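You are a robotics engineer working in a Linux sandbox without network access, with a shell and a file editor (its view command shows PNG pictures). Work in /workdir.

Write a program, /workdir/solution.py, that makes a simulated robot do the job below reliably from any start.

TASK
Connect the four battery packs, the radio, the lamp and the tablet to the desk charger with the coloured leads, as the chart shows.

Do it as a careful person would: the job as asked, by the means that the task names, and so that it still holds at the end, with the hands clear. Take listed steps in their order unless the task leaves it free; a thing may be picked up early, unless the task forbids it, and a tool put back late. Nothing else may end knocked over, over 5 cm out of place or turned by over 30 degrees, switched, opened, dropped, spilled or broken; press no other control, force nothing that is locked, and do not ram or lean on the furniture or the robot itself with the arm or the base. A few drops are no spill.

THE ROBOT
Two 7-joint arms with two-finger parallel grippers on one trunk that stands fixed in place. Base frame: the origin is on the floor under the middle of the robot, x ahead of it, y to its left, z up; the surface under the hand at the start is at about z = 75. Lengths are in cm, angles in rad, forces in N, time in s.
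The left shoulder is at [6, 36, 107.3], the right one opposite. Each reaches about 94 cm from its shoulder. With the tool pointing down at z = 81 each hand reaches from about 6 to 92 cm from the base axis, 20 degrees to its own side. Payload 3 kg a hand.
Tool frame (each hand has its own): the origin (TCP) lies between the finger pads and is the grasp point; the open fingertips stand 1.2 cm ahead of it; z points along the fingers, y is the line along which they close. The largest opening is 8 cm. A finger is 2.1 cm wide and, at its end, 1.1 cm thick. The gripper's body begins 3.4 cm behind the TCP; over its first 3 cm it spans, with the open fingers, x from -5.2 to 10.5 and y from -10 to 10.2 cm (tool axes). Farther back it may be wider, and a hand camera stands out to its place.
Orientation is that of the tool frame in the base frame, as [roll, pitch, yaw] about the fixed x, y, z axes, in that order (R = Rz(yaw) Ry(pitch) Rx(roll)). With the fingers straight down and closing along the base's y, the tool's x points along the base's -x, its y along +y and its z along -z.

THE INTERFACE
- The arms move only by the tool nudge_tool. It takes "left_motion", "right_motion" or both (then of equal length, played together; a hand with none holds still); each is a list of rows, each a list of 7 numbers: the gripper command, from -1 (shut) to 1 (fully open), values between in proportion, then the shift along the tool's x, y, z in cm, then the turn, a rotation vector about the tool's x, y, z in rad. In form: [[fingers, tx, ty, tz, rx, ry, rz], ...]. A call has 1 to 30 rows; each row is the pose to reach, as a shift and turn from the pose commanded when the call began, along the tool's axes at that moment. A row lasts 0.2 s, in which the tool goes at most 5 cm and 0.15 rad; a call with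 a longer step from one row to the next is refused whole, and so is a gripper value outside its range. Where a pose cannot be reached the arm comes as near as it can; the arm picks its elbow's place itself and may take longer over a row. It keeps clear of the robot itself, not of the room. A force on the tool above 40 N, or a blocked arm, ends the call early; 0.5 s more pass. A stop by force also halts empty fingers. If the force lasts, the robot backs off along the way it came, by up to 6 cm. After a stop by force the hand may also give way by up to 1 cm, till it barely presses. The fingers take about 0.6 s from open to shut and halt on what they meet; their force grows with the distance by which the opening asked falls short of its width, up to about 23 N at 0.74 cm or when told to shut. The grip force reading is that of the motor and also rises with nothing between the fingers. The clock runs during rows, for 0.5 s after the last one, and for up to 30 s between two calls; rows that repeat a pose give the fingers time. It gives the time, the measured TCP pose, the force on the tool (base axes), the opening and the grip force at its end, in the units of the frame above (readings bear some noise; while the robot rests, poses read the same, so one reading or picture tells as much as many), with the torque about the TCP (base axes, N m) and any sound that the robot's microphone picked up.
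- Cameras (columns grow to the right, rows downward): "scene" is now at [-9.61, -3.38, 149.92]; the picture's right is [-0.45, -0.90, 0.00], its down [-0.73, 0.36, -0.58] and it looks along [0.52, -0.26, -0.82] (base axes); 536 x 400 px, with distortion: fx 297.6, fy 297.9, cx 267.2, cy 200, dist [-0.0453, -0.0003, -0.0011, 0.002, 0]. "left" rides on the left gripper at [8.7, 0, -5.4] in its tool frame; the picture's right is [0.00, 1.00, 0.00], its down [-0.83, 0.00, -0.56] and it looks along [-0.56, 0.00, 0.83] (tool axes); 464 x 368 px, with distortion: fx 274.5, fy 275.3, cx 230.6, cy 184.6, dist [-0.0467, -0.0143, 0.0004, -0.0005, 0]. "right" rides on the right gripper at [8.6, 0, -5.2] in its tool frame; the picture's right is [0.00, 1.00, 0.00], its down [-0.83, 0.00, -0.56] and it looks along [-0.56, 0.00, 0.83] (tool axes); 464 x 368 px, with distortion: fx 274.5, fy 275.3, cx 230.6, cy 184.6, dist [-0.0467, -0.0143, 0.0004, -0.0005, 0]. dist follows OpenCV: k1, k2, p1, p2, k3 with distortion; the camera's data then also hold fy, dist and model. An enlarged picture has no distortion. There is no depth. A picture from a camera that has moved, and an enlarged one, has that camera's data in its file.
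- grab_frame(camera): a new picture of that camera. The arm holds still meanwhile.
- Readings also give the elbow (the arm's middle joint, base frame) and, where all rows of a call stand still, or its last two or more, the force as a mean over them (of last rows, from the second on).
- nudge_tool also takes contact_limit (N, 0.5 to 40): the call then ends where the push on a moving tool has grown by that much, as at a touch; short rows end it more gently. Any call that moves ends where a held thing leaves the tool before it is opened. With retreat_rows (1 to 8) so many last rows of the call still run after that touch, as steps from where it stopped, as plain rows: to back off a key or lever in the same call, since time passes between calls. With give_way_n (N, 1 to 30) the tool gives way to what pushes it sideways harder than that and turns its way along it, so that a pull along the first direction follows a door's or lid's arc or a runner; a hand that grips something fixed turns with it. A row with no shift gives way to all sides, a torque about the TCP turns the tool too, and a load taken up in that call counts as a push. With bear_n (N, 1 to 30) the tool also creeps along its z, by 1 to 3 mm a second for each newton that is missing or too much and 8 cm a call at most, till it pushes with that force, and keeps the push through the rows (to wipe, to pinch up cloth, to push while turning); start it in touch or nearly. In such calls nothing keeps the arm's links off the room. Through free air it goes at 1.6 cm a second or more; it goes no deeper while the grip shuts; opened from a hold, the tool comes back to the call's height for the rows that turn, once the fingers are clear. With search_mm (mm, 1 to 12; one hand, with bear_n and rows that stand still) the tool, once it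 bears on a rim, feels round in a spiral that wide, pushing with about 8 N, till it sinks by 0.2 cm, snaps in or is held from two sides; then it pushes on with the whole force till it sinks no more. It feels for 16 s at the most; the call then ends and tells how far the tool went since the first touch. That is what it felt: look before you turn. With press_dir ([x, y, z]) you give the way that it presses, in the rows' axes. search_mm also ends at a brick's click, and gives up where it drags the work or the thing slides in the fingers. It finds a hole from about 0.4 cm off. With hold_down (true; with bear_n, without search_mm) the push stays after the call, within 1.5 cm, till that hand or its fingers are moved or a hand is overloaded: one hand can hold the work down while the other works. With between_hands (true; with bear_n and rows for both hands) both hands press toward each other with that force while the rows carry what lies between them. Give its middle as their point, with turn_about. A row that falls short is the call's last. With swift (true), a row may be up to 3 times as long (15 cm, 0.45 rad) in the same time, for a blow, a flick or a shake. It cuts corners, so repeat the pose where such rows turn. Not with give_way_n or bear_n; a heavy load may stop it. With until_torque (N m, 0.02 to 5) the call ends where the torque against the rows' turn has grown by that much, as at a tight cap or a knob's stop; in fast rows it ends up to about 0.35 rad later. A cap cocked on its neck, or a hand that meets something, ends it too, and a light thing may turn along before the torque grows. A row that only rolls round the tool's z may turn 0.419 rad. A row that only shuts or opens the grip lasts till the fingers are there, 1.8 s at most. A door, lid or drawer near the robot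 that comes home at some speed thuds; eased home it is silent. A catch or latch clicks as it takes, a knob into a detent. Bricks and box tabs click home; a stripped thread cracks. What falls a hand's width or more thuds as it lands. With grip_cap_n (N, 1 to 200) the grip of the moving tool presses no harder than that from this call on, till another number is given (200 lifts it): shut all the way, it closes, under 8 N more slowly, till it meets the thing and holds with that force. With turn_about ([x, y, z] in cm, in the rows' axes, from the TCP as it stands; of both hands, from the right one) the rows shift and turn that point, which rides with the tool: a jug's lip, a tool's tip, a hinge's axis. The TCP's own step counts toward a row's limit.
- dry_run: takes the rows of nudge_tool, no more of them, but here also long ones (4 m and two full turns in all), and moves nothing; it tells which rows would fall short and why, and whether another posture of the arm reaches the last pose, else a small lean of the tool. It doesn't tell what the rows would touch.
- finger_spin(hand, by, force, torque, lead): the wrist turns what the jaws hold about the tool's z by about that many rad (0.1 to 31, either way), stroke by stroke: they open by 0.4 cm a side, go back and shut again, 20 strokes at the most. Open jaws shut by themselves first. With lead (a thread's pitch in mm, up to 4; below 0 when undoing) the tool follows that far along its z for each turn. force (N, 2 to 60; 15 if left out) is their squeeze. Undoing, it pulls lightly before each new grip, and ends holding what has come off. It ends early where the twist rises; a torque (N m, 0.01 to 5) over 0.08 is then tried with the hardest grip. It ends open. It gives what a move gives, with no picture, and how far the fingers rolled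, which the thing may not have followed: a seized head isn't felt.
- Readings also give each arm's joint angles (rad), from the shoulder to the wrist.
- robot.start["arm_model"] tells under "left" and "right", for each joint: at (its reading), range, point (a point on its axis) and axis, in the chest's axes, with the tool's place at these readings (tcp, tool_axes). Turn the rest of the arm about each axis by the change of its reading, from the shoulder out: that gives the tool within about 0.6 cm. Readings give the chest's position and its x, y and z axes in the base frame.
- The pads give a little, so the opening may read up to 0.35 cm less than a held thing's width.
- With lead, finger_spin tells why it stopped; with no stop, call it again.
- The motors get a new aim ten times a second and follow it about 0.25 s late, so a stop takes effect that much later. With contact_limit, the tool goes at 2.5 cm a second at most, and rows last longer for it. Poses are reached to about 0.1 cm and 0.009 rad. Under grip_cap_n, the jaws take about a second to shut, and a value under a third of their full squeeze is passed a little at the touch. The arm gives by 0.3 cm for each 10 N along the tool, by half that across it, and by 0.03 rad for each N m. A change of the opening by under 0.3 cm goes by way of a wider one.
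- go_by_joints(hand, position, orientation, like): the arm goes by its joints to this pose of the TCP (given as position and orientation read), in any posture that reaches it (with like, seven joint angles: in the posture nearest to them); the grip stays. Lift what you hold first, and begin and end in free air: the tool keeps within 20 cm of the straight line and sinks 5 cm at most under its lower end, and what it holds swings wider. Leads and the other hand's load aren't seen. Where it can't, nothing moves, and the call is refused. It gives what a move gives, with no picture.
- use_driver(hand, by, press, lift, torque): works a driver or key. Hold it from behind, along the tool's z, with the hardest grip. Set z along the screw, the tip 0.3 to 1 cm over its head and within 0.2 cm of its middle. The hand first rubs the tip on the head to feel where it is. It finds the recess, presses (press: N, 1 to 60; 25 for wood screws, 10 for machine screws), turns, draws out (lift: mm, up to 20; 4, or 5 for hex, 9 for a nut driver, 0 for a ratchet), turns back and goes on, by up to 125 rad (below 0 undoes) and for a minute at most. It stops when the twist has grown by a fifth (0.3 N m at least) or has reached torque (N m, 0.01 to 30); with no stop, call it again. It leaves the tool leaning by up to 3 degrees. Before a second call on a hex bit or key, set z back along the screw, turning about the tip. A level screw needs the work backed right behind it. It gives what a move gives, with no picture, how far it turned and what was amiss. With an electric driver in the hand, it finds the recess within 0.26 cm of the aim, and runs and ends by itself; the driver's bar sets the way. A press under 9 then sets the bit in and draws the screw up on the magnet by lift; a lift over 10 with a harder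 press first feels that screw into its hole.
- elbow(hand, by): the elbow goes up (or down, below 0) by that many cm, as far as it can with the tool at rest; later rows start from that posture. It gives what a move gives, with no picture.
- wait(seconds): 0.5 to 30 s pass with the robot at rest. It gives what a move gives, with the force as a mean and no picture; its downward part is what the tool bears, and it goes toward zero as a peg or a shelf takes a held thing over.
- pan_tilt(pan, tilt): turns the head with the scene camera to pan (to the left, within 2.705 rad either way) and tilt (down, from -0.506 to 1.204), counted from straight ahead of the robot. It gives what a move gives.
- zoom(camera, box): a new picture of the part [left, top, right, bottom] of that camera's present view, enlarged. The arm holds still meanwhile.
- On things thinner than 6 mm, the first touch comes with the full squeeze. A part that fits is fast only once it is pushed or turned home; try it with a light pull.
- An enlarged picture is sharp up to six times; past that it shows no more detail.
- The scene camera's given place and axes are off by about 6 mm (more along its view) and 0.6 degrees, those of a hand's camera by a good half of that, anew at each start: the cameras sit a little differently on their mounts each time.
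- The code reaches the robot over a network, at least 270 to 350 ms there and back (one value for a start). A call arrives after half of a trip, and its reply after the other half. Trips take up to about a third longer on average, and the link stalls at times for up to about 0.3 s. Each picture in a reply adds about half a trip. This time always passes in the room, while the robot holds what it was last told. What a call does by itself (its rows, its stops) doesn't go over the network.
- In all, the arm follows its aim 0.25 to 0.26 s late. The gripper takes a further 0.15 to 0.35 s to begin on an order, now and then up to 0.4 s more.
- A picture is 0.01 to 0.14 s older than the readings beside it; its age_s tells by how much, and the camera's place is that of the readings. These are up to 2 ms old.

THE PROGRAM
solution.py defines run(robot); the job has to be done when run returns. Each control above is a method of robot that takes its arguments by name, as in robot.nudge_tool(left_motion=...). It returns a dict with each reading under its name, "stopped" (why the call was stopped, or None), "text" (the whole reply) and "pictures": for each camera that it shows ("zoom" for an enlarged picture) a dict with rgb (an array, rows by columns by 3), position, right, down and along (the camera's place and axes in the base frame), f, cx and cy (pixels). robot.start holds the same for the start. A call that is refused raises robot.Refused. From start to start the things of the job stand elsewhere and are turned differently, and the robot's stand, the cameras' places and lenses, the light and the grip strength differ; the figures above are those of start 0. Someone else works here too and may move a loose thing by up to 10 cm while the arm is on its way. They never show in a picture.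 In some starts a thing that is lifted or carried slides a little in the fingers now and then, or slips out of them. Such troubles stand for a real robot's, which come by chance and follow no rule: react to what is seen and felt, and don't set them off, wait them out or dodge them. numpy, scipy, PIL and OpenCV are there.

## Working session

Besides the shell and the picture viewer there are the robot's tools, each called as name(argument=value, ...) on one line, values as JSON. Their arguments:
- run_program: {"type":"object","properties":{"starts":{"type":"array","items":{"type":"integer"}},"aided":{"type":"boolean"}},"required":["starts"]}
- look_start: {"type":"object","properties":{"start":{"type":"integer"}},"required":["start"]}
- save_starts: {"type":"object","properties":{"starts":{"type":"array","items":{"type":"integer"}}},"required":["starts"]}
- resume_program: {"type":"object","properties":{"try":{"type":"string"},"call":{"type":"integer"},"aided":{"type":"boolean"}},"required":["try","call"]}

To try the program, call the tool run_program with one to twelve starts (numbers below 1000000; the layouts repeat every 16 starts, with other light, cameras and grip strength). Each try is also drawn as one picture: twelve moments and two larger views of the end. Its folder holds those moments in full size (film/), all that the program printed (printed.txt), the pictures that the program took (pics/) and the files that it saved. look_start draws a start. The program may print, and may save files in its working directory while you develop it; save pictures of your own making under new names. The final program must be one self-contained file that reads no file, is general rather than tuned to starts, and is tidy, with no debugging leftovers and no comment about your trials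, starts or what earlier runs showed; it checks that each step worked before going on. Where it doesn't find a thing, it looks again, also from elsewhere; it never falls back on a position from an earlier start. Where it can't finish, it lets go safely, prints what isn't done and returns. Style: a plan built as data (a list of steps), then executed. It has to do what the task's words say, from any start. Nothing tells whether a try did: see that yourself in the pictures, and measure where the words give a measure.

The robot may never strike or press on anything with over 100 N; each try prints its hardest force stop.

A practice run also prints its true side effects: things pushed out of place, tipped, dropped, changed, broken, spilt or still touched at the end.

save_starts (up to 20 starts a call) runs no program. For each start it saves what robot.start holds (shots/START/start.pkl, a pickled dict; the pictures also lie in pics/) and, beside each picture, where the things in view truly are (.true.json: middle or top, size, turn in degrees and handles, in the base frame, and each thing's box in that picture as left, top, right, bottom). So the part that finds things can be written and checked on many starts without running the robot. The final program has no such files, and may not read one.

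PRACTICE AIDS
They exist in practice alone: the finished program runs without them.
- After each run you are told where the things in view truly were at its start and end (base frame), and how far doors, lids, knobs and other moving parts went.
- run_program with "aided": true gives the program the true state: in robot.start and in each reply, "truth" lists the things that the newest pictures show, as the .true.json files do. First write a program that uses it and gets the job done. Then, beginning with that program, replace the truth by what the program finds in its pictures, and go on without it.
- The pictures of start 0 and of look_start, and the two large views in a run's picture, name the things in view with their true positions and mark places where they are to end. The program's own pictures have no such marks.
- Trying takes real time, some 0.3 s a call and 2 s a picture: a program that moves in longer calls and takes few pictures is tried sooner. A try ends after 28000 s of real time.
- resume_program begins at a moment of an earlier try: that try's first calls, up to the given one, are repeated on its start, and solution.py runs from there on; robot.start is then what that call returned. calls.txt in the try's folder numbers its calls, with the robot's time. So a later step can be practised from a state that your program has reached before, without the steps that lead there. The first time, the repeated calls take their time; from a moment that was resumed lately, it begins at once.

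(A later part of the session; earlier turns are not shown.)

```bash
cd /workdir && wc -l src/*.py && cat src/00_head.py src/02_const.py src/04_poses.py src/05_arm.py src/06_hand.py
```

```text
   34 src/00_head.py
   14 src/02_const.py
   51 src/04_poses.py
   82 src/05_arm.py
   98 src/06_hand.py
   81 src/10_view.py
   22 src/15_colours.py
   47 src/20_sockets.py
  128 src/25_survey.py
  191 src/30_plugs.py
  156 src/40_desk.py
  166 src/45_grasp.py
  441 src/50_job.py
   92 src/60_plan.py
 1603 total
"""Connects the packs, the radio, the lamp and the tablet to the desk charger, as the chart shows.

The right hand's camera finds the sockets, reads the chart and finds the plugs. The plan is a list of
steps, one for each plug. Lengths are in cm, angles in rad, and places are in the base frame.
"""

import contextlib
import functools
import itertools
import re
from collections import namedtuple

import cv2
import numpy as np
from scipy import ndimage
from scipy.optimize import least_squares
from scipy.spatial.transform import Rotation
import pickle, time, traceback, sys  #DBG
np.set_printoptions(precision=2, suppress=True, linewidth=200)  #DBG
PICS = []; LIMIT = 1700  #DBG
def log(*a):  #DBG
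    with open("log.txt", "a") as f: print(*a, file=f)  #DBG
def keep(name, thing):  #DBG
    with open(name + ".pkl", "wb") as f: pickle.dump(thing, f)  #DBG
def log_picture(v):  #DBG
    PICS.append(({k: x for k, x in v.picture.items() if k != "rgb"}, v.mount, v.hidden)); keep("pics", PICS)  #DBG
    log("    PIC", len(PICS) - 1, traceback.extract_stack()[-3].name)  #DBG
def log_move(h, options):  #DBG
    r = h.reply; s = h.side; h.calls = getattr(h, "calls", 0) + 1  #DBG
    who = [f.name for f in traceback.extract_stack()[:-2] if f.name not in ("move", "shift", "play", "follow", "travel", "<genexpr>", "grip")][-1]  #DBG
    if r["time_s"] > LIMIT: log("ABORT"); raise SystemExit  #DBG
    extra = [l[:200] for l in r["text"].split("\n") if not l.startswith(("left_", "right_", "chest", "head ", "head_", "time_s", "stopped in", "stops so")) and "allow a turn" not in l]  #DBG
    e = Rotation.from_matrix(h.rotation @ np.diag([-1., 1, -1])).as_euler("ZXY") * [1, -1, -1]  #DBG
    log(f"    {r['time_s']:.0f}s {who}", h.position, e, "err", h.position - h.aim[0], "F", h.force.round(1).tolist(), "w", h.width, "q", np.round(r[s + "_joint angles"], 1).tolist(), (r["stopped"] or "")[:110], extra or "")  #DBG
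PORTS = ("port 1", "port 2", "port 3", "port 4", "port A", "port B", "port C")
DEVICES = ("pack 1", "pack 2", "pack 3", "pack 4", "radio", "lamp", "tablet")
PLUG_FOR = {**dict.fromkeys(PORTS[:4] + DEVICES[:4], "round"),
            **dict.fromkeys(PORTS[4:], "flat"), **dict.fromkeys(DEVICES[4:], "small")}
TABLE = 75.0
FORWARD, LEFT, UP = np.eye(3)


class Trouble(Exception):
    """Something didn't work out as it should."""


class Awkward(Trouble):
    """The arm has no safe way to a pose."""
# ---------------------------------------------------------------- poses

CAMERA_IN_TOOL = np.array([8.65, 0.0, -5.3])
CAMERA_AXES_IN_TOOL = np.array([[0, 1, 0], [-0.827, 0, -0.5625], [-0.5625, 0, 0.827]]).T
PAD_HALF_WIDTH, PAD_REACH, FINGER_THICKNESS = 1.05, 1.2, 1.2


def grid(xs, ys, zs):
    """All points with these coordinates; an argument that is a single number gives no axis."""
    return np.squeeze(np.stack(np.meshgrid(xs, ys, zs, indexing="ij"), -1))


def turning(axis, angle):
    """The rotation matrices for these angles about a coordinate axis."""
    matrix = np.zeros(np.shape(angle) + (3, 3))
    first, second = (axis + 1) % 3, (axis + 2) % 3
    matrix[..., axis, axis] = 1
    matrix[..., first, first] = matrix[..., second, second] = np.cos(angle)
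    matrix[..., second, first], matrix[..., first, second] = np.sin(angle), -np.sin(angle)
    return matrix


def attitude(yaw=0.0, pitch=0.0, roll=0.0):
    """Fingers down, pointing forward by `pitch` and to the right by `roll`, the camera facing `yaw`."""
    return turning(2, yaw) @ turning(0, -roll) @ turning(1, np.pi - pitch)


def heading(yaw):
    return np.stack([np.cos(yaw), np.sin(yaw), np.zeros_like(yaw)], -1)


def angle_between(first, second):
    return Rotation.from_matrix(first.T @ second).magnitude()


def poses_along(start, waypoints, step):
    """Poses on straight lines through waypoints, each a position or a (position, rotation) pair."""
    poses = [start]
    for waypoint in waypoints:
        origin, axes = poses[-1]
        end, rotation = waypoint if isinstance(waypoint, tuple) else (waypoint, axes)
        shift, turn = np.asarray(end, float) - origin, Rotation.from_matrix(axes.T @ rotation).as_rotvec()
        count = int(max(1, np.ceil(np.linalg.norm(shift) / step), np.ceil(np.linalg.norm(turn) / 0.1)))
        poses += [(origin + shift * k, axes @ Rotation.from_rotvec(turn * k).as_matrix())
                  for k in np.arange(1, count + 1) / count]
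    return poses[1:]


def pose_to_see(target, distance, rotation):
    """The hand's pose from which its camera has the target in the picture's middle."""
    return target - rotation @ (CAMERA_IN_TOOL + distance * CAMERA_AXES_IN_TOOL[:, 2]), rotation
# ---------------------------------------------------------------- arm

JOINT_MARGINS = np.array([0.6, 0.5, 0.6, 0.2, 0.45, 0.25, 0.45])
SWING_STEP, SWING_STEPS = 0.15, 24


class Arm:
    """Foresees the arm's postures, many at once; like the robot, it moves the joints as little as it can."""

    def __init__(self, start, side):
        model, chest = start["arm_model"][side], np.array(start["chest axes"], float)
        self.zero, self.ends = np.array(model["at"], float), np.array(model["range"], float)
        self.points = np.array([*model["point"], model["tcp"]], float) @ chest + start["chest position"]
        self.axes, self.tool = np.array(model["axis"], float) @ chest, (np.array(model["tool_axes"], float) @ chest).T
        self.wall = -np.inf

    def frames(self, postures):
        """The joints' points and axes, and the tool's position and rotation."""
        point, rotation = np.tile(self.points[0], (len(postures), 1)), np.tile(np.eye(3), (len(postures), 1, 1))
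        points, axes = [], []
        for link, axis, angle in zip(np.diff(self.points, axis=0), self.axes, (postures - self.zero).T[..., None, None]):
            points.append(point)
            axes.append(rotation @ axis)
            cross = np.cross(np.eye(3), axis)
            rotation = rotation @ (np.eye(3) + np.sin(angle) * cross + (1 - np.cos(angle)) * cross @ cross)
            point = point + rotation @ link
        return np.stack(points, 1), np.stack(axes, 1), point, rotation @ self.tool

    def toward(self, postures, position, rotation, drift=0.0):
        """One step of the joints toward a pose; `drift` is followed as far as it leaves the tool at rest."""
        points, axes, tool, tool_axes = self.frames(postures)
        rates = np.concatenate([np.cross(axes, tool[:, None] - points) / 30, axes], -1)
        error = np.c_[(position - tool) / 30, np.cross(tool_axes, rotation, axis=-2).sum(-1) / 2]
        error -= ((drift + np.zeros_like(postures))[:, None] @ rates)[:, 0]
        step = rates @ np.linalg.solve(rates.transpose(0, 2, 1) @ rates + 1e-5 * np.eye(6), error[..., None])
        return postures + drift + np.clip(step[..., 0], -0.5, 0.5)

    def track(self, postures, poses):
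        """The postures along the poses."""
        way = []
        for pose in poses:
            postures = self.toward(self.toward(postures, *pose), *pose)
            way.append(postures)
        return np.array(way)

    def slack(self, postures):
        """1 or more for a posture well clear of the wall, the trunk and the joints' ends, 0 where it meets one."""
        flat = postures.reshape(-1, 7)
        points, axes = self.frames(flat)[:2]
        wrist = points[:, 5] + np.multiply.outer((-1, 7), axes[:, 5])
        return np.min([(points[:, 3, 1] - 6 * np.abs(axes[:, 3, 1]) - 7 - self.wall) / 6,
                       (wrist[..., 1].min(0) - 7 - self.wall) / 3,
                       (np.linalg.norm((wrist - points[:, 0])[..., :2], axis=-1).min(0) - 21) / 5,
                       (np.minimum(flat - self.ends[:, 0], self.ends[:, 1] - flat) / JOINT_MARGINS).min(1)],
                      0).reshape(postures.shape[:-1])

    def swings(self, posture):
        """The postures with the same pose of the tool, in a row with this one in its middle."""
        points, axes, tool, tool_axes = self.frames(posture[None])
        free = np.linalg.svd(np.c_[np.cross(axes[0], tool - points[0]), axes[0]])[0][:, -1]
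        rows, drift = [np.array([posture, posture])], np.array([-free, free])
        for _ in range(SWING_STEPS):
            drift = SWING_STEP * drift / np.linalg.norm(drift, axis=1, keepdims=True)
            rows.append(self.toward(self.toward(rows[-1], tool, tool_axes, drift), tool, tool_axes))
            drift = rows[-1] - rows[-2]
        rows = np.array(rows)
        return np.r_[rows[:0:-1, 0], rows[:, 1]]

    def best_swing(self, posture, poses):
        """The postures by which to swing the elbow before going through the poses, and the least slack on the way."""
        slack = self.slack(self.track(posture[None], poses)).min()
        if slack > 1:
            return [], slack
        row = self.swings(posture)
        there = self.slack(row)
        there = np.where(there >= min(0.5, there[SWING_STEPS] - 0.05), np.inf, there - 0.5)
        there = np.r_[np.minimum.accumulate(there[SWING_STEPS::-1])[:0:-1], np.minimum.accumulate(there[SWING_STEPS:])]
        slack = np.minimum(there, ndimage.minimum_filter(self.slack(self.track(row, poses)).min(0), 3))
        steps = np.arange(len(row)) - SWING_STEPS
        best = np.argmax(np.minimum(slack, 1.3) - 0.012 * np.abs(steps) + 0.1 * (steps == 0))
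        count = int(np.ceil(abs(steps[best]) / 3))
        return row[np.linspace(SWING_STEPS, best, count + 1)[1:].round().astype(int)], slack[best]
# ---------------------------------------------------------------- hand

class Hand:
    """One arm, moved by poses in the base frame."""

    def __init__(self, robot, side):
        self.robot, self.side, self.arm = robot, side, Arm(robot.start, side)
        self.mount = np.zeros(6)
        self.take(robot.start)
        self.aim = self.position, self.rotation
        self.opening = self.width if self.width > 2 else 0.0
        self.sounds = []

    def take(self, reply):
        self.reply = reply
        self.position = np.array(reply[self.side + "_position"], float)
        self.rotation = Rotation.from_euler("xyz", reply[self.side + "_orientation"]).as_matrix()
        self.width = reply[self.side + "_grip_width"]
        self.force = np.array(reply[self.side + "_contact_force"], float)
        self.joints = np.array(reply[self.side + "_joint angles"], float)

    def play(self, poses, **options):
        """One call through the given poses; true if it ran to its end."""
        start, axes = self.aim
        rows = [[min(1.0, self.opening / 4 - 1), *map(float, axes.T @ (position - start)),
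                 *map(float, Rotation.from_matrix(axes.T @ rotation).as_rotvec())] for position, rotation in poses]
        self.take(self.robot.nudge_tool(**{self.side + "_motion": rows}, **options))
        self.sounds += re.findall(r"\w+", " ".join(re.findall(r"heard: (.*)", self.reply["text"])))
        self.aim = poses[-1]
        log_move(self, options)  #DBG
        astray = np.linalg.norm(self.position - self.aim[0]) > 0.6 or angle_between(self.rotation, self.aim[1]) > 0.05
        if self.reply["stopped"] or astray or "search_mm" in options:
            self.aim = self.position, self.rotation
        return not (self.reply["stopped"] or astray)

    def follow(self, poses, opening=None, rest=1, **options):
        """Goes through the poses and stays at the last one for `rest` rows; true if it got there."""
        if opening is not None:
            self.opening = float(opening)
        poses = poses + poses[-1:] * rest
        self.sounds = []
        return all(self.play(poses[first:first + 30], **options) for first in range(0, len(poses), 30))

    def move(self, *waypoints, step=3.0, **options):
        return self.follow(poses_along(self.aim, waypoints, step), **options)

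    def reach(self, clear, *waypoints, step=3.0, then=(), **options):
        """Moves to `clear` and on through the waypoints; at `clear` it swings the elbow if they, or `then`, call for it."""
        first = poses_along(self.aim, [clear], step)
        poses = poses_along(first[-1], waypoints, step)
        swing, slack = self.arm.best_swing(self.arm.track(self.joints[None], first)[-1, 0], poses + poses_along(poses[-1], then, 3.0))
        if len(swing) or slack < 1: log("    swing", len(swing), round(float(slack), 2), poses[-1][0])  #DBG
        if slack < 0.2:
            raise Awkward("the arm can't get there clear of the wall and of itself")
        if len(swing):
            if not self.follow(first, **options):
                return False
            for posture in swing:
                self.take(self.robot.go_by_joints(hand=self.side, position=self.aim[0].tolist(), like=posture.tolist(),
                                                  orientation=Rotation.from_matrix(self.aim[1]).as_euler("xyz").tolist()))
                log_move(self, options)  #DBG
            first = []
        return self.follow(first + poses, **options)

    def shift(self, by, **options):
        return self.move(self.aim[0] + np.asarray(by, float), **options)

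    def settle(self, **options):
        """Makes up for the little that the hand is off the pose it was sent to."""
        goal, self.aim = self.aim, (self.position, self.rotation)
        return self.move(goal, rest=2, **options)

    def grip(self, opening):
        self.move(self.aim[0], opening=opening, rest=4)

    def fingers(self):
        """The corners of both pads and both fingers' shanks, in the base frame."""
        inner = self.width / 2
        pad = grid([-1.1, 1.1], [inner, inner + 1.45], [-1.3, 1.25]).reshape(-1, 3)
        shank = np.r_[grid([-1.1, 1.1], [inner + 0.5, inner + 1.5], 0).reshape(-1, 3),
                      grid([-1.3, 1.3], [inner + 0.5, inner + 4.2], -3.5).reshape(-1, 3)]
        return [self.position + (part * (1, side, 1)) @ self.rotation.T for part in (pad, shank) for side in (1, -1)]

    def picture(self, target=None, span=None):
        """A picture from the hand's camera: all of it, or enlarged to `span` cm around a target."""
        if target is None:
            picture = self.robot.grab_frame(camera=self.side)["pictures"][self.side]
        else:
            lens = self.robot.start["pictures"][self.side]
            size = np.array(lens["rgb"].shape[1::-1], float)
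            seen = ((target - self.position) @ self.rotation - CAMERA_IN_TOOL) @ CAMERA_AXES_IN_TOOL
            half = size / 2 * np.clip(span * lens["f"] / seen[2] / size[0], 1 / 6, 1)
            middle = np.clip(seen[:2] / seen[2] * lens["f"] + (lens["cx"], lens["cy"]), half, size - half)
            box = [int(edge) for edge in (*(middle - half), *(middle + half))]
            picture = self.robot.zoom(camera=self.side, box=box)["pictures"]["zoom"]
        view = View(picture, self.mount, self.fingers())
        log_picture(view)  #DBG
        return view
```

```bash
cd /workdir && cat src/40_desk.py src/45_grasp.py
```

```text
# ---------------------------------------------------------------- the desk

SHOULDER = np.array([6.0, -36.0, 107.3])
SOCKET_HEIGHT, CABLE_LENGTH, WALL_BESIDE_TABLET, WALL_BESIDE_PACKS = 3.6, 38.5, 8.9, 68.0

# first and last socket of a thing, how far it reaches beyond them, how far behind the faces it begins, its height
BLOCKS = (("pack 1", "pack 4", 2.0, 0.0, 7.2), ("port 1", "port C", 2.8, 0.0, 6.7), ("radio", "radio", 4.2, 0.0, 8.6),
          ("lamp", "lamp", 3.2, 0.0, 5.6), ("lamp", "lamp", 1.0, 0.3, 11.3), ("lamp", "lamp", 2.0, 0.6, 11.3),
          ("lamp", "lamp", 3.0, 1.2, 11.3), ("tablet", "tablet", 4.4, 0.0, 6.0),
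          ("tablet", "tablet", 4.4, 1.7, 7.0), ("tablet", "tablet", 4.4, 3.2, 8.3), ("tablet", "tablet", 4.4, 4.5, 9.8),
          ("pack 1", "tablet", 0.0, 11.0, 32.0))

# turns of a plug (yaw, pitch, roll) with which it still goes into its socket, the straightest first
LEANS = ((0, 0, 0), (0, 0.04, 0), (0, 0, -0.07), (-0.06, 0, 0.06), (-0.11, 0, 0.12), (-0.12, 0, 0.14),
         (0, 0.09, 0), (0, 0.04, -0.13))


def hand_hull():
    """Points on the gripper's body, its camera and the wrist, in the tool frame."""
    middle = ((1.6, 2.35), (2.45, 2.5), (3.45, 3.0), (4.25, 3.65), (5.2, 4.55), (5.2, 7.0))
    sides = ((1.6, 2.55), (2.5, 2.9), (3.3, 3.3), (4.3, 4.3), (4.6, 5.3), (4.6, 7.0))
    ends = ((1.6, 3.0), (2.5, 3.3), (3.25, 4.05), (4.0, 5.0), (4.0, 7.5))
    body = [(side * x, y, -back) for y in np.linspace(-9.6, 9.6, 17) for side in (1, -1)
            for x, back in (middle if abs(y) < 2.5 else sides if abs(y) < 7 else ends)]
    camera = [(x, y, -back) for x, back in ((8.0, 3.9), (10.4, 5.55), (10.4, 8.0)) for y in (-2.5, 0, 2.5)]
    wrist = [heading(np.arange(12) * np.pi / 6) * radius - back * UP for radius, back in ((6.0, 14), (7.5, 23))]
    return np.concatenate([body, camera, grid([-2, 2], [-10.2, 10.2], -9).reshape(-1, 3), *wrist])


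HULL = hand_hull()


def hull_points(positions, rotations):
    return positions[..., None, :] + HULL @ np.swapaxes(rotations, -1, -2)


def finger_points(positions, rotations, openings):
    """Points on the fingers, for one pose or for many."""
    finger = np.array([(x, y, z) for x in (-PAD_HALF_WIDTH, PAD_HALF_WIDTH)
                       for y, z in ((0, PAD_REACH), (FINGER_THICKNESS, PAD_REACH), (0, 0), (1.4, 0), (2.4, -1.6))])
    finger = finger + np.multiply.outer(openings, LEFT / 2)[..., None, :]
    return positions[..., None, :] + np.concatenate([finger, finger * (1, -1, 1)], -2) @ np.swapaxes(rotations, -1, -2)


def spare_reach(positions, rotations):
    """How much farther the arm could stretch."""
    along = rotations[..., 2]
    wrist = positions - 21.0 * along - SHOULDER
    ahead = (wrist * along).sum(-1)
    return 71.0 - np.hypot(np.sqrt((wrist * wrist).sum(-1) - ahead * ahead) - 8.8, ahead)


class Desk:
    """The devices and the wall as the sockets place them, and what is plugged in."""

    def __init__(self, sockets):
        self.sockets, self.plugged = sockets, {}
        self.face, _, height = np.median(list(sockets.values()), 0)
        self.top, self.wall = height - SOCKET_HEIGHT, sockets["tablet"][1] - WALL_BESIDE_TABLET
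        self.edge = sockets["pack 1"][1] + 8.5
        self.table = grid(np.arange(self.face - 33, self.face - 0.4, MAP_STEP),
                          np.arange(self.wall + 0.2, self.edge, MAP_STEP), self.top)
        self.leads = {colour: np.zeros(self.table.shape[:2], np.float32) for colour in COLOURS}
        self.loops = {}
        self.blocks = [((self.face + behind, sockets[last][1] - beyond, 0),
                        (self.face + 40, sockets[first][1] + beyond, self.top + tall))
                       for first, last, beyond, behind, tall in BLOCKS]
        self.blocks.append(((-100, -200, 0), (200, self.wall, 300)))

    def room(self, positions, rotations, openings, plugs=True):
        """How far the hand stays from the devices, the wall and the plugs in their sockets."""
        points = np.concatenate([hull_points(positions, rotations), finger_points(positions, rotations, openings)], -2)
        blocks = list(self.blocks)
        for plug in self.plugged.values() if plugs else ():
            corners = plug.corners()
            blocks.append(((corners[:, 0].min() - BOOT_LENGTH, corners[:, 1].min(), 0), corners.max(0)))
        points = np.moveaxis(points, -1, 0).astype(np.float32, order="C")
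        room = np.inf
        for low, high in np.array(blocks, np.float32):
            x, y, z = (np.maximum(start - along, along - end) for along, start, end in zip(points, low, high))
            room = np.minimum(room, np.maximum(np.maximum(x, y), z).min(-1))
        return room

    def shapes(self):
        """The corners of boxes that hold the devices."""
        return [grid([low[0] - 0.5, low[0] + 8], [low[1] - 0.6, high[1] + 0.6], [self.top, high[2]]).reshape(-1, 3)
                for low, high in self.blocks[:-2]]

    def off_the_wall(self, position, rotation, margin=1.2):
        """The pose, shifted to the left if the hand would come closer to the wall."""
        return position + LEFT * max(0, self.wall + margin - hull_points(position, rotation)[:, 1].min()), rotation

    def way_in(self, held, socket):
        """The number of the first lean with which the hand can bring the held plug home, or None."""
        for number, lean in enumerate(LEANS):
            position, rotation = held.hand_pose(self.sockets[socket], level(*lean))
            if self.room(position, rotation, held.width, plugs=False) > 0.2 and spare_reach(position, rotation) > 0:
                return number
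        return None

    def around(self, place, reach):
        """The slices of the table's grid within `reach` of a place."""
        middle = (place[:2] - self.table[0, 0, :2]) / MAP_STEP
        return tuple(slice(int(np.clip(at - reach / MAP_STEP, 0, size - 2)), int(max(2, at + reach / MAP_STEP)))
                     for at, size in zip(middle, self.table.shape))

    def note_leads(self, view):
        """Takes over from a picture from above where the leads lie."""
        blocked, seen = view.sample(self.table + 0.3 * UP, view.blocked)
        seen &= blocked == 0
        pixels = view.project(self.table + 0.3 * UP).astype(np.float32)
        for colour, lead in self.leads.items():
            lead[seen] = cv2.remap(view.masks[colour], pixels, None, cv2.INTER_LINEAR)[seen]

    def cuts(self, colour):
        """A map of where this lead is seen cut in two, as by another one that lies on it."""
        pieces, count = ndimage.label(self.leads[colour] > (0.6 if colour == "black" else 0.35), np.ones((3, 3)))
        pieces *= (np.bincount(pieces.ravel()) > (130 if colour == "black" else 60))[pieces]
        return ndimage.maximum_filter(pieces, 17) > ndimage.minimum_filter(np.where(pieces, pieces, count + 1), 17)

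    def loop(self, sockets):
        """Points along a lead as it will lie when it is in both sockets."""
        ends = np.array([self.sockets[socket] for socket in sockets])
        half = abs(ends[0, 1] - ends[1, 1]) / 2
        depth = np.sqrt(max(9, 2 * (CABLE_LENGTH / np.pi) ** 2 - half ** 2))
        return ends.mean(0) - 3.3 * FORWARD - (depth, half, 0) * heading(np.linspace(-np.pi / 2, np.pi / 2, 40))

    def expect_loop(self, colour, sockets):
        line = np.round((self.loop(sockets) - self.table[0, 0])[:, 1::-1] / MAP_STEP).astype(np.int32)
        self.loops[colour] = cv2.polylines(np.zeros_like(self.leads[colour]), [line], False, 1.0, 4)

    def look_up(self, image, points):
        """The values of a map of the table at these points."""
        at = np.round((points[..., :2] - self.table[0, 0, :2]) / MAP_STEP).astype(int)
        at = np.clip(at, 0, np.array(image.shape) - 1)
        return image[at[..., 0], at[..., 1]]

    def spots(self, depth, step):
        """Places on the table, clear of the devices and the wall, up to `depth` before the sockets."""
        return grid(np.arange(self.face - depth, self.face - 7, step), np.arange(self.wall + 11.5, self.edge - 4, step),
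                    self.top).reshape(-1, 3)

    def crowding(self, colour, places):
        """How bad these places are for a plug: other leads lie or will lie there, or the hand has little room."""
        others = sum(lead + 0.5 * self.loops[other] for other, lead in self.leads.items() if other != colour)
        crowd = ndimage.uniform_filter(others, (45, 45)) + 0.5 * ndimage.uniform_filter(others, (20, 20))
        return (60 * self.look_up(crowd, places) + 2 * np.maximum(0, self.wall + 13 - places[:, 1])
                + 1.5 * np.maximum(0, places[:, 0] - (self.face - 8)))

    def free_spot(self, colour, near, anchor):
        """A place for a plug in the open, near a place and not too far from the plug at `anchor`, if there is one."""
        spots = self.spots(23, 0.5)
        cost = self.crowding(colour, spots) + 0.25 * np.linalg.norm((spots - near)[:, :2], axis=1)
        if anchor is not None:
            cost += np.maximum(0, np.linalg.norm(spots - anchor, axis=1) - 0.7 * CABLE_LENGTH)
        return spots[cost.argmin()]
# ---------------------------------------------------------------- grasps

Grasp = namedtuple("Grasp", "position rotation opening cost")

WEAK_PATCH, FIRM_PATCH, REGRASP_COST, HOPELESS, OVER_CABLES, OVER_TABLE = 0.25, 0.42, 2.5, 9.0, 0.45, 0.1

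# spare opening and the hand's shift to the left; the wide ones sweep a plug away from the wall as they shut
JAWS = ((0.55, 0), (1.2, 0), (1.2, 0.3), (1.2, -0.3), (2.0, 0.6), (2.0, -0.6), (3.4, 1.3), (4.8, 2.0), (6.2, 2.7))


def choices(turns, pitches, rolls, backs, lifts):
    """Rows of: turn against the plug, pitch, roll, TCP behind the plug's front, fingertips' lift, and JAWS."""
    return np.array([(*hold, *jaws) for *hold, jaws in itertools.product(turns, pitches, rolls, backs, lifts, JAWS)])


PLUG_CHOICES = choices(np.linspace(-0.6, 0.6, 9), (0, 0.2, 0.35, 0.48, 0.55), (0, 0.08, -0.08, 0.15, -0.15, 0.28, -0.28),
                       (1.0, 1.85, 2.05, 2.3), (0, OVER_CABLES))
CABLE_CHOICES = choices(np.linspace(-0.8, 0.8, 9), (0, 0.15, 0.3), (0,), (1.4,), (0,))


def tip_depth(pitch):
    """How far the fingertips' lowest corner is below the TCP."""
    return PAD_HALF_WIDTH * np.abs(np.sin(pitch)) + PAD_REACH * np.cos(pitch)


def patch(held):
    """The area in which each pad touches the held plug."""
    steps = (np.arange(20) + 0.5) / 20
    side = held.front + grid(-steps * held.length, 0, (steps - 0.5) * held.height) @ held.axes.T
    return np.mean((np.abs(side[..., 0]) < PAD_HALF_WIDTH) & (np.abs(side[..., 2]) < PAD_REACH)) * held.length * held.height


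def clutter(desk, plug):
    """Maps of what is in the fingers' way: cables low enough to pass over, and what stands higher."""
    low, high = np.zeros((2, *desk.table.shape[:2]), np.float32)
    part = desk.around(plug.middle, 10)
    along, aside, _ = np.moveaxis((desk.table[part] - plug.front) @ level(plug.yaw), -1, 0)
    fringe = (np.abs(aside) < plug.width / 2 + 0.3) & (along < 1.2) & (along > -4.2)
    body = (np.abs(aside) < plug.width / 2 - 0.15) & (along < -0.15) & (along > 0.15 - plug.length)
    for colour, lead in desk.leads.items():
        itself = fringe if colour == plug.colour else fringe & ~body & (colour == "black")
        lead = np.clip(2 * lead[part] - 0.5, 0, 1) * ~itself
        low[part] = np.maximum(low[part], lead)
        high[part] = np.maximum(high[part], ndimage.grey_dilation(np.maximum(ndimage.grey_opening(lead, 7), lead * body), 3))
    return low, high


def hand_poses(desk, plug, rows):
    """The hand's positions, rotations and openings for these choices."""
    turn, pitch, roll, back, lift, spare, aside = rows.T
    yaw, grip = plug.yaw + turn, plug.point(-1.4)
    openings = plug.width + spare + 2.0 * np.abs(np.sin(turn)) + plug.height * np.abs(np.sin(roll - plug.roll)) / 2
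    lowest = desk.top + OVER_TABLE + lift + tip_depth(pitch) + (openings / 2 + FINGER_THICKNESS) * np.abs(np.sin(roll))
    heights = np.maximum(lowest, grip[2] - plug.height / 2 + tip_depth(pitch) - 0.2)
    sideways = aside + (heights - grip[2]) * np.tan(roll)
    positions = grip - (back - 1.4)[:, None] * heading(yaw) + sideways[:, None] * heading(yaw + np.pi / 2)
    positions[:, 2] = heights
    return positions, attitude(yaw, pitch, roll), openings


def cheapest(desk, plug, rows, cost):
    """The best of the choices that leave the hand room, once what is in the fingers' way is counted; or None."""
    turn, pitch, roll, back, lift, spare, aside = rows.T
    positions, rotations, openings = hand_poses(desk, plug, rows)
    tilt = np.clip(plug.roll, -0.3, 0.3) * (abs(plug.roll) > 0.2)
    raised = lift + (plug.width + 1.5 + 2 * np.maximum(0, aside * np.sign(roll))) * np.abs(roll) - 5 * np.maximum(0, tilt * roll)
    possible = (openings <= 8) & (np.abs(plug.yaw + turn) < 2.2) & (raised <= max(0, plug.height - 0.4))
    cost = np.where(possible, cost + 1.5 * np.abs(turn) + 4 * turn ** 2 + 6 * np.abs(roll - tilt) + lift
                    + 0.3 * np.abs(spare - 1.2) + 0.4 * (spare < 1) + 0.3 * np.abs(aside), np.inf)
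    low, high = clutter(desk, plug)
    x, y = grid(np.linspace(-1, 1, 9) * PAD_HALF_WIDTH, np.linspace(-1, 1, 25), 0).reshape(-1, 3).T[:2]
    best, order = None, np.argsort(cost)
    for some in np.split(order, np.arange(250, len(order), 250)):
        bound = best.cost if best else HOPELESS
        if cost[some[0]] > bound:
            break
        hull = hull_points(positions[some], rotations[some]).min(1)
        keep = (hull[:, 2] > desk.top + 0.4) & (hull[:, 1] > desk.wall + 0.45) & (spare_reach(positions[some], rotations[some]) > 0)
        some, close = some[keep], hull[keep, 2] < desk.top + 1.3
        span = openings[some, None] / 2 + FINGER_THICKNESS + 0.15
        tips = np.stack(np.broadcast_arrays(x, y * span, PAD_REACH), -1) @ rotations[some].transpose(0, 2, 1) + positions[some, None]
        above = tips[..., 2] - desk.top
        in_the_way = desk.look_up(low, tips) * np.where(above < OVER_CABLES + 0.05, 1, 0.1) + 2 * desk.look_up(high, tips) * (above < 1.5)
        total = cost[some] + 0.4 * close + 16 * span[:, 0] * in_the_way.mean(1)
        some, total = some[total < bound], total[total < bound]
        if len(some):
            total[desk.room(positions[some], rotations[some], openings[some]) < 0.3] = np.inf
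            if np.isfinite(total.min()):
                n = some[total.argmin()]
                best = Grasp(positions[n], rotations[n], openings[n], total.min())
                chosen = rows[n]  #DBG
    log("    grasp", plug, (chosen.round(2).tolist(), round(float(best.cost), 2)) if best else None)  #DBG
    return best


@functools.cache
def hold_costs(desk, kind, socket, tilted):
    """For each of PLUG_CHOICES, how badly the plug would then sit in the fingers for this socket."""
    plug = Plug(None, kind, np.zeros(3), np.eye(3))
    _, pitch, roll, back, lift, _, _ = PLUG_CHOICES.T
    holds, which = np.unique(np.c_[pitch, back, lift + np.abs(roll) * (0.5 if tilted else plug.width + 1.5) / 2], axis=0, return_inverse=True)
    extra = []
    for tilt, behind, above in holds:
        front = np.array([behind, 0, plug.height / 2 - tip_depth(tilt) - OVER_TABLE - above])
        held = plug.at(front, np.eye(3)).seen_from(np.zeros(3), attitude(0, tilt))
        area = patch(held)
        lean = desk.way_in(held, socket) if area >= FIRM_PATCH + 0.05 else None
        extra.append(np.inf if area < WEAK_PATCH else REGRASP_COST if lean is None else 0.15 * lean)
    return np.array(extra)[which.ravel()] + 0.8 * np.abs(pitch - 0.35) + 0.5 * np.abs(back - 1.85)


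def plan_grasp(desk, plug, socket, misses=0):
    """The best way to take a plug for this socket, or None; after a miss the choice is varied."""
    cost = hold_costs(desk, plug.kind, socket, abs(plug.roll) > 0.2).copy()
    chance = np.random.default_rng(misses)
    for column in PLUG_CHOICES.T if misses else ():
        values, which = np.unique(column, return_inverse=True)
        cost += 0.5 * chance.random(len(values))[which]
    return cheapest(desk, plug, PLUG_CHOICES, cost)


def cable_pieces(desk, plug):
    """Follows the cable from a plug; gives its pieces, each with its distance from the plug's middle."""
    lead = ndimage.gaussian_filter(desk.leads[plug.colour], 1.5)
    point, yaw = plug.point(-plug.length - BOOT_LENGTH) * (1, 1, 0) + (desk.top + CABLE_RADIUS) * UP, plug.yaw
    for step in range(1, 21):
        yaws = yaw + np.linspace(-0.5, 0.5, 21)
        score = desk.look_up(lead, point - np.multiply.outer((0.5, 1, 1.5), heading(yaws))).mean(0) - 0.1 * np.abs(yaws - yaw)
        if score.max() < 0.08:
            return
        yaw = yaws[score.argmax()]
        point = point - heading(yaw)
        facing = np.arctan(np.tan(yaw))
        yield step + plug.length / 2 + BOOT_LENGTH, yaw, Plug(plug.colour, "cable", point + 1.4 * heading(facing), level(facing))


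def plan_drag(desk, plug, anchor):
    """Where to pinch a plug's cable, and the hand's poses that then draw the plug into the open; or None."""
    pinches = [(cheapest(desk, piece, CABLE_CHOICES, 2 * CABLE_CHOICES[:, 1] + 0.2 * distance), distance, yaw)
               for distance, yaw, piece in cable_pieces(desk, plug)]
    pinches = [pinch for pinch in pinches if pinch[0]]
    ends = desk.spots(29, 2.0)
    for grasp, distance, yaw in sorted(pinches, key=lambda pinch: pinch[0].cost)[:3]:
        toward = (plug.middle - ends) * (1, 1, 0)
        far, yaws = np.linalg.norm(toward, axis=1), np.arctan2(toward[:, 1], toward[:, 0])
        cost = desk.crowding(plug.colour, ends + distance * heading(yaws)) + 0.1 * far + 5 * np.maximum(0, np.abs(yaws) - 1)
        cost[far < distance + 3.5] = np.inf
        if anchor is not None:
            cost[np.linalg.norm(ends - anchor, axis=1) > CABLE_LENGTH - distance] = np.inf
        start = grasp.position + 1.2 * UP, grasp.rotation
        facing = np.arctan2(-grasp.rotation[0, 1], grasp.rotation[1, 1])
        for n in np.argsort(cost)[:min(40, np.isfinite(cost).sum())]:
            turned = np.clip(facing + np.angle(np.exp(1j * (yaws[n] - yaw))), -1.5, 1.5)
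            poses = [start] + poses_along(start, [(np.r_[ends[n, :2], start[0][2]], attitude(turned))], 1.0)
            if desk.room(*map(np.array, zip(*poses)), np.zeros(len(poses))).min() > 0.3:
                log("    drag", distance, grasp.position, "->", ends[n], round(float(turned), 2), round(float(cost[n]), 1))  #DBG
                return grasp, poses, plug.at(ends[n] + (distance + plug.length / 2) * heading(yaws[n]), level(yaws[n]))
    return None


def left_lying(plug, anchor):
    """Roughly how a plug will lie once the other end of its lead is at `anchor`."""
    apart = plug.middle[1] - anchor[1]
    share = np.clip((abs(apart) - 10) / 22, 0, 1)
    yaw = (1 - share) * plug.yaw + share * np.copysign(1.35, apart)
    return plug.at(plug.middle + heading(yaw) * plug.length / 2, level(yaw))
```

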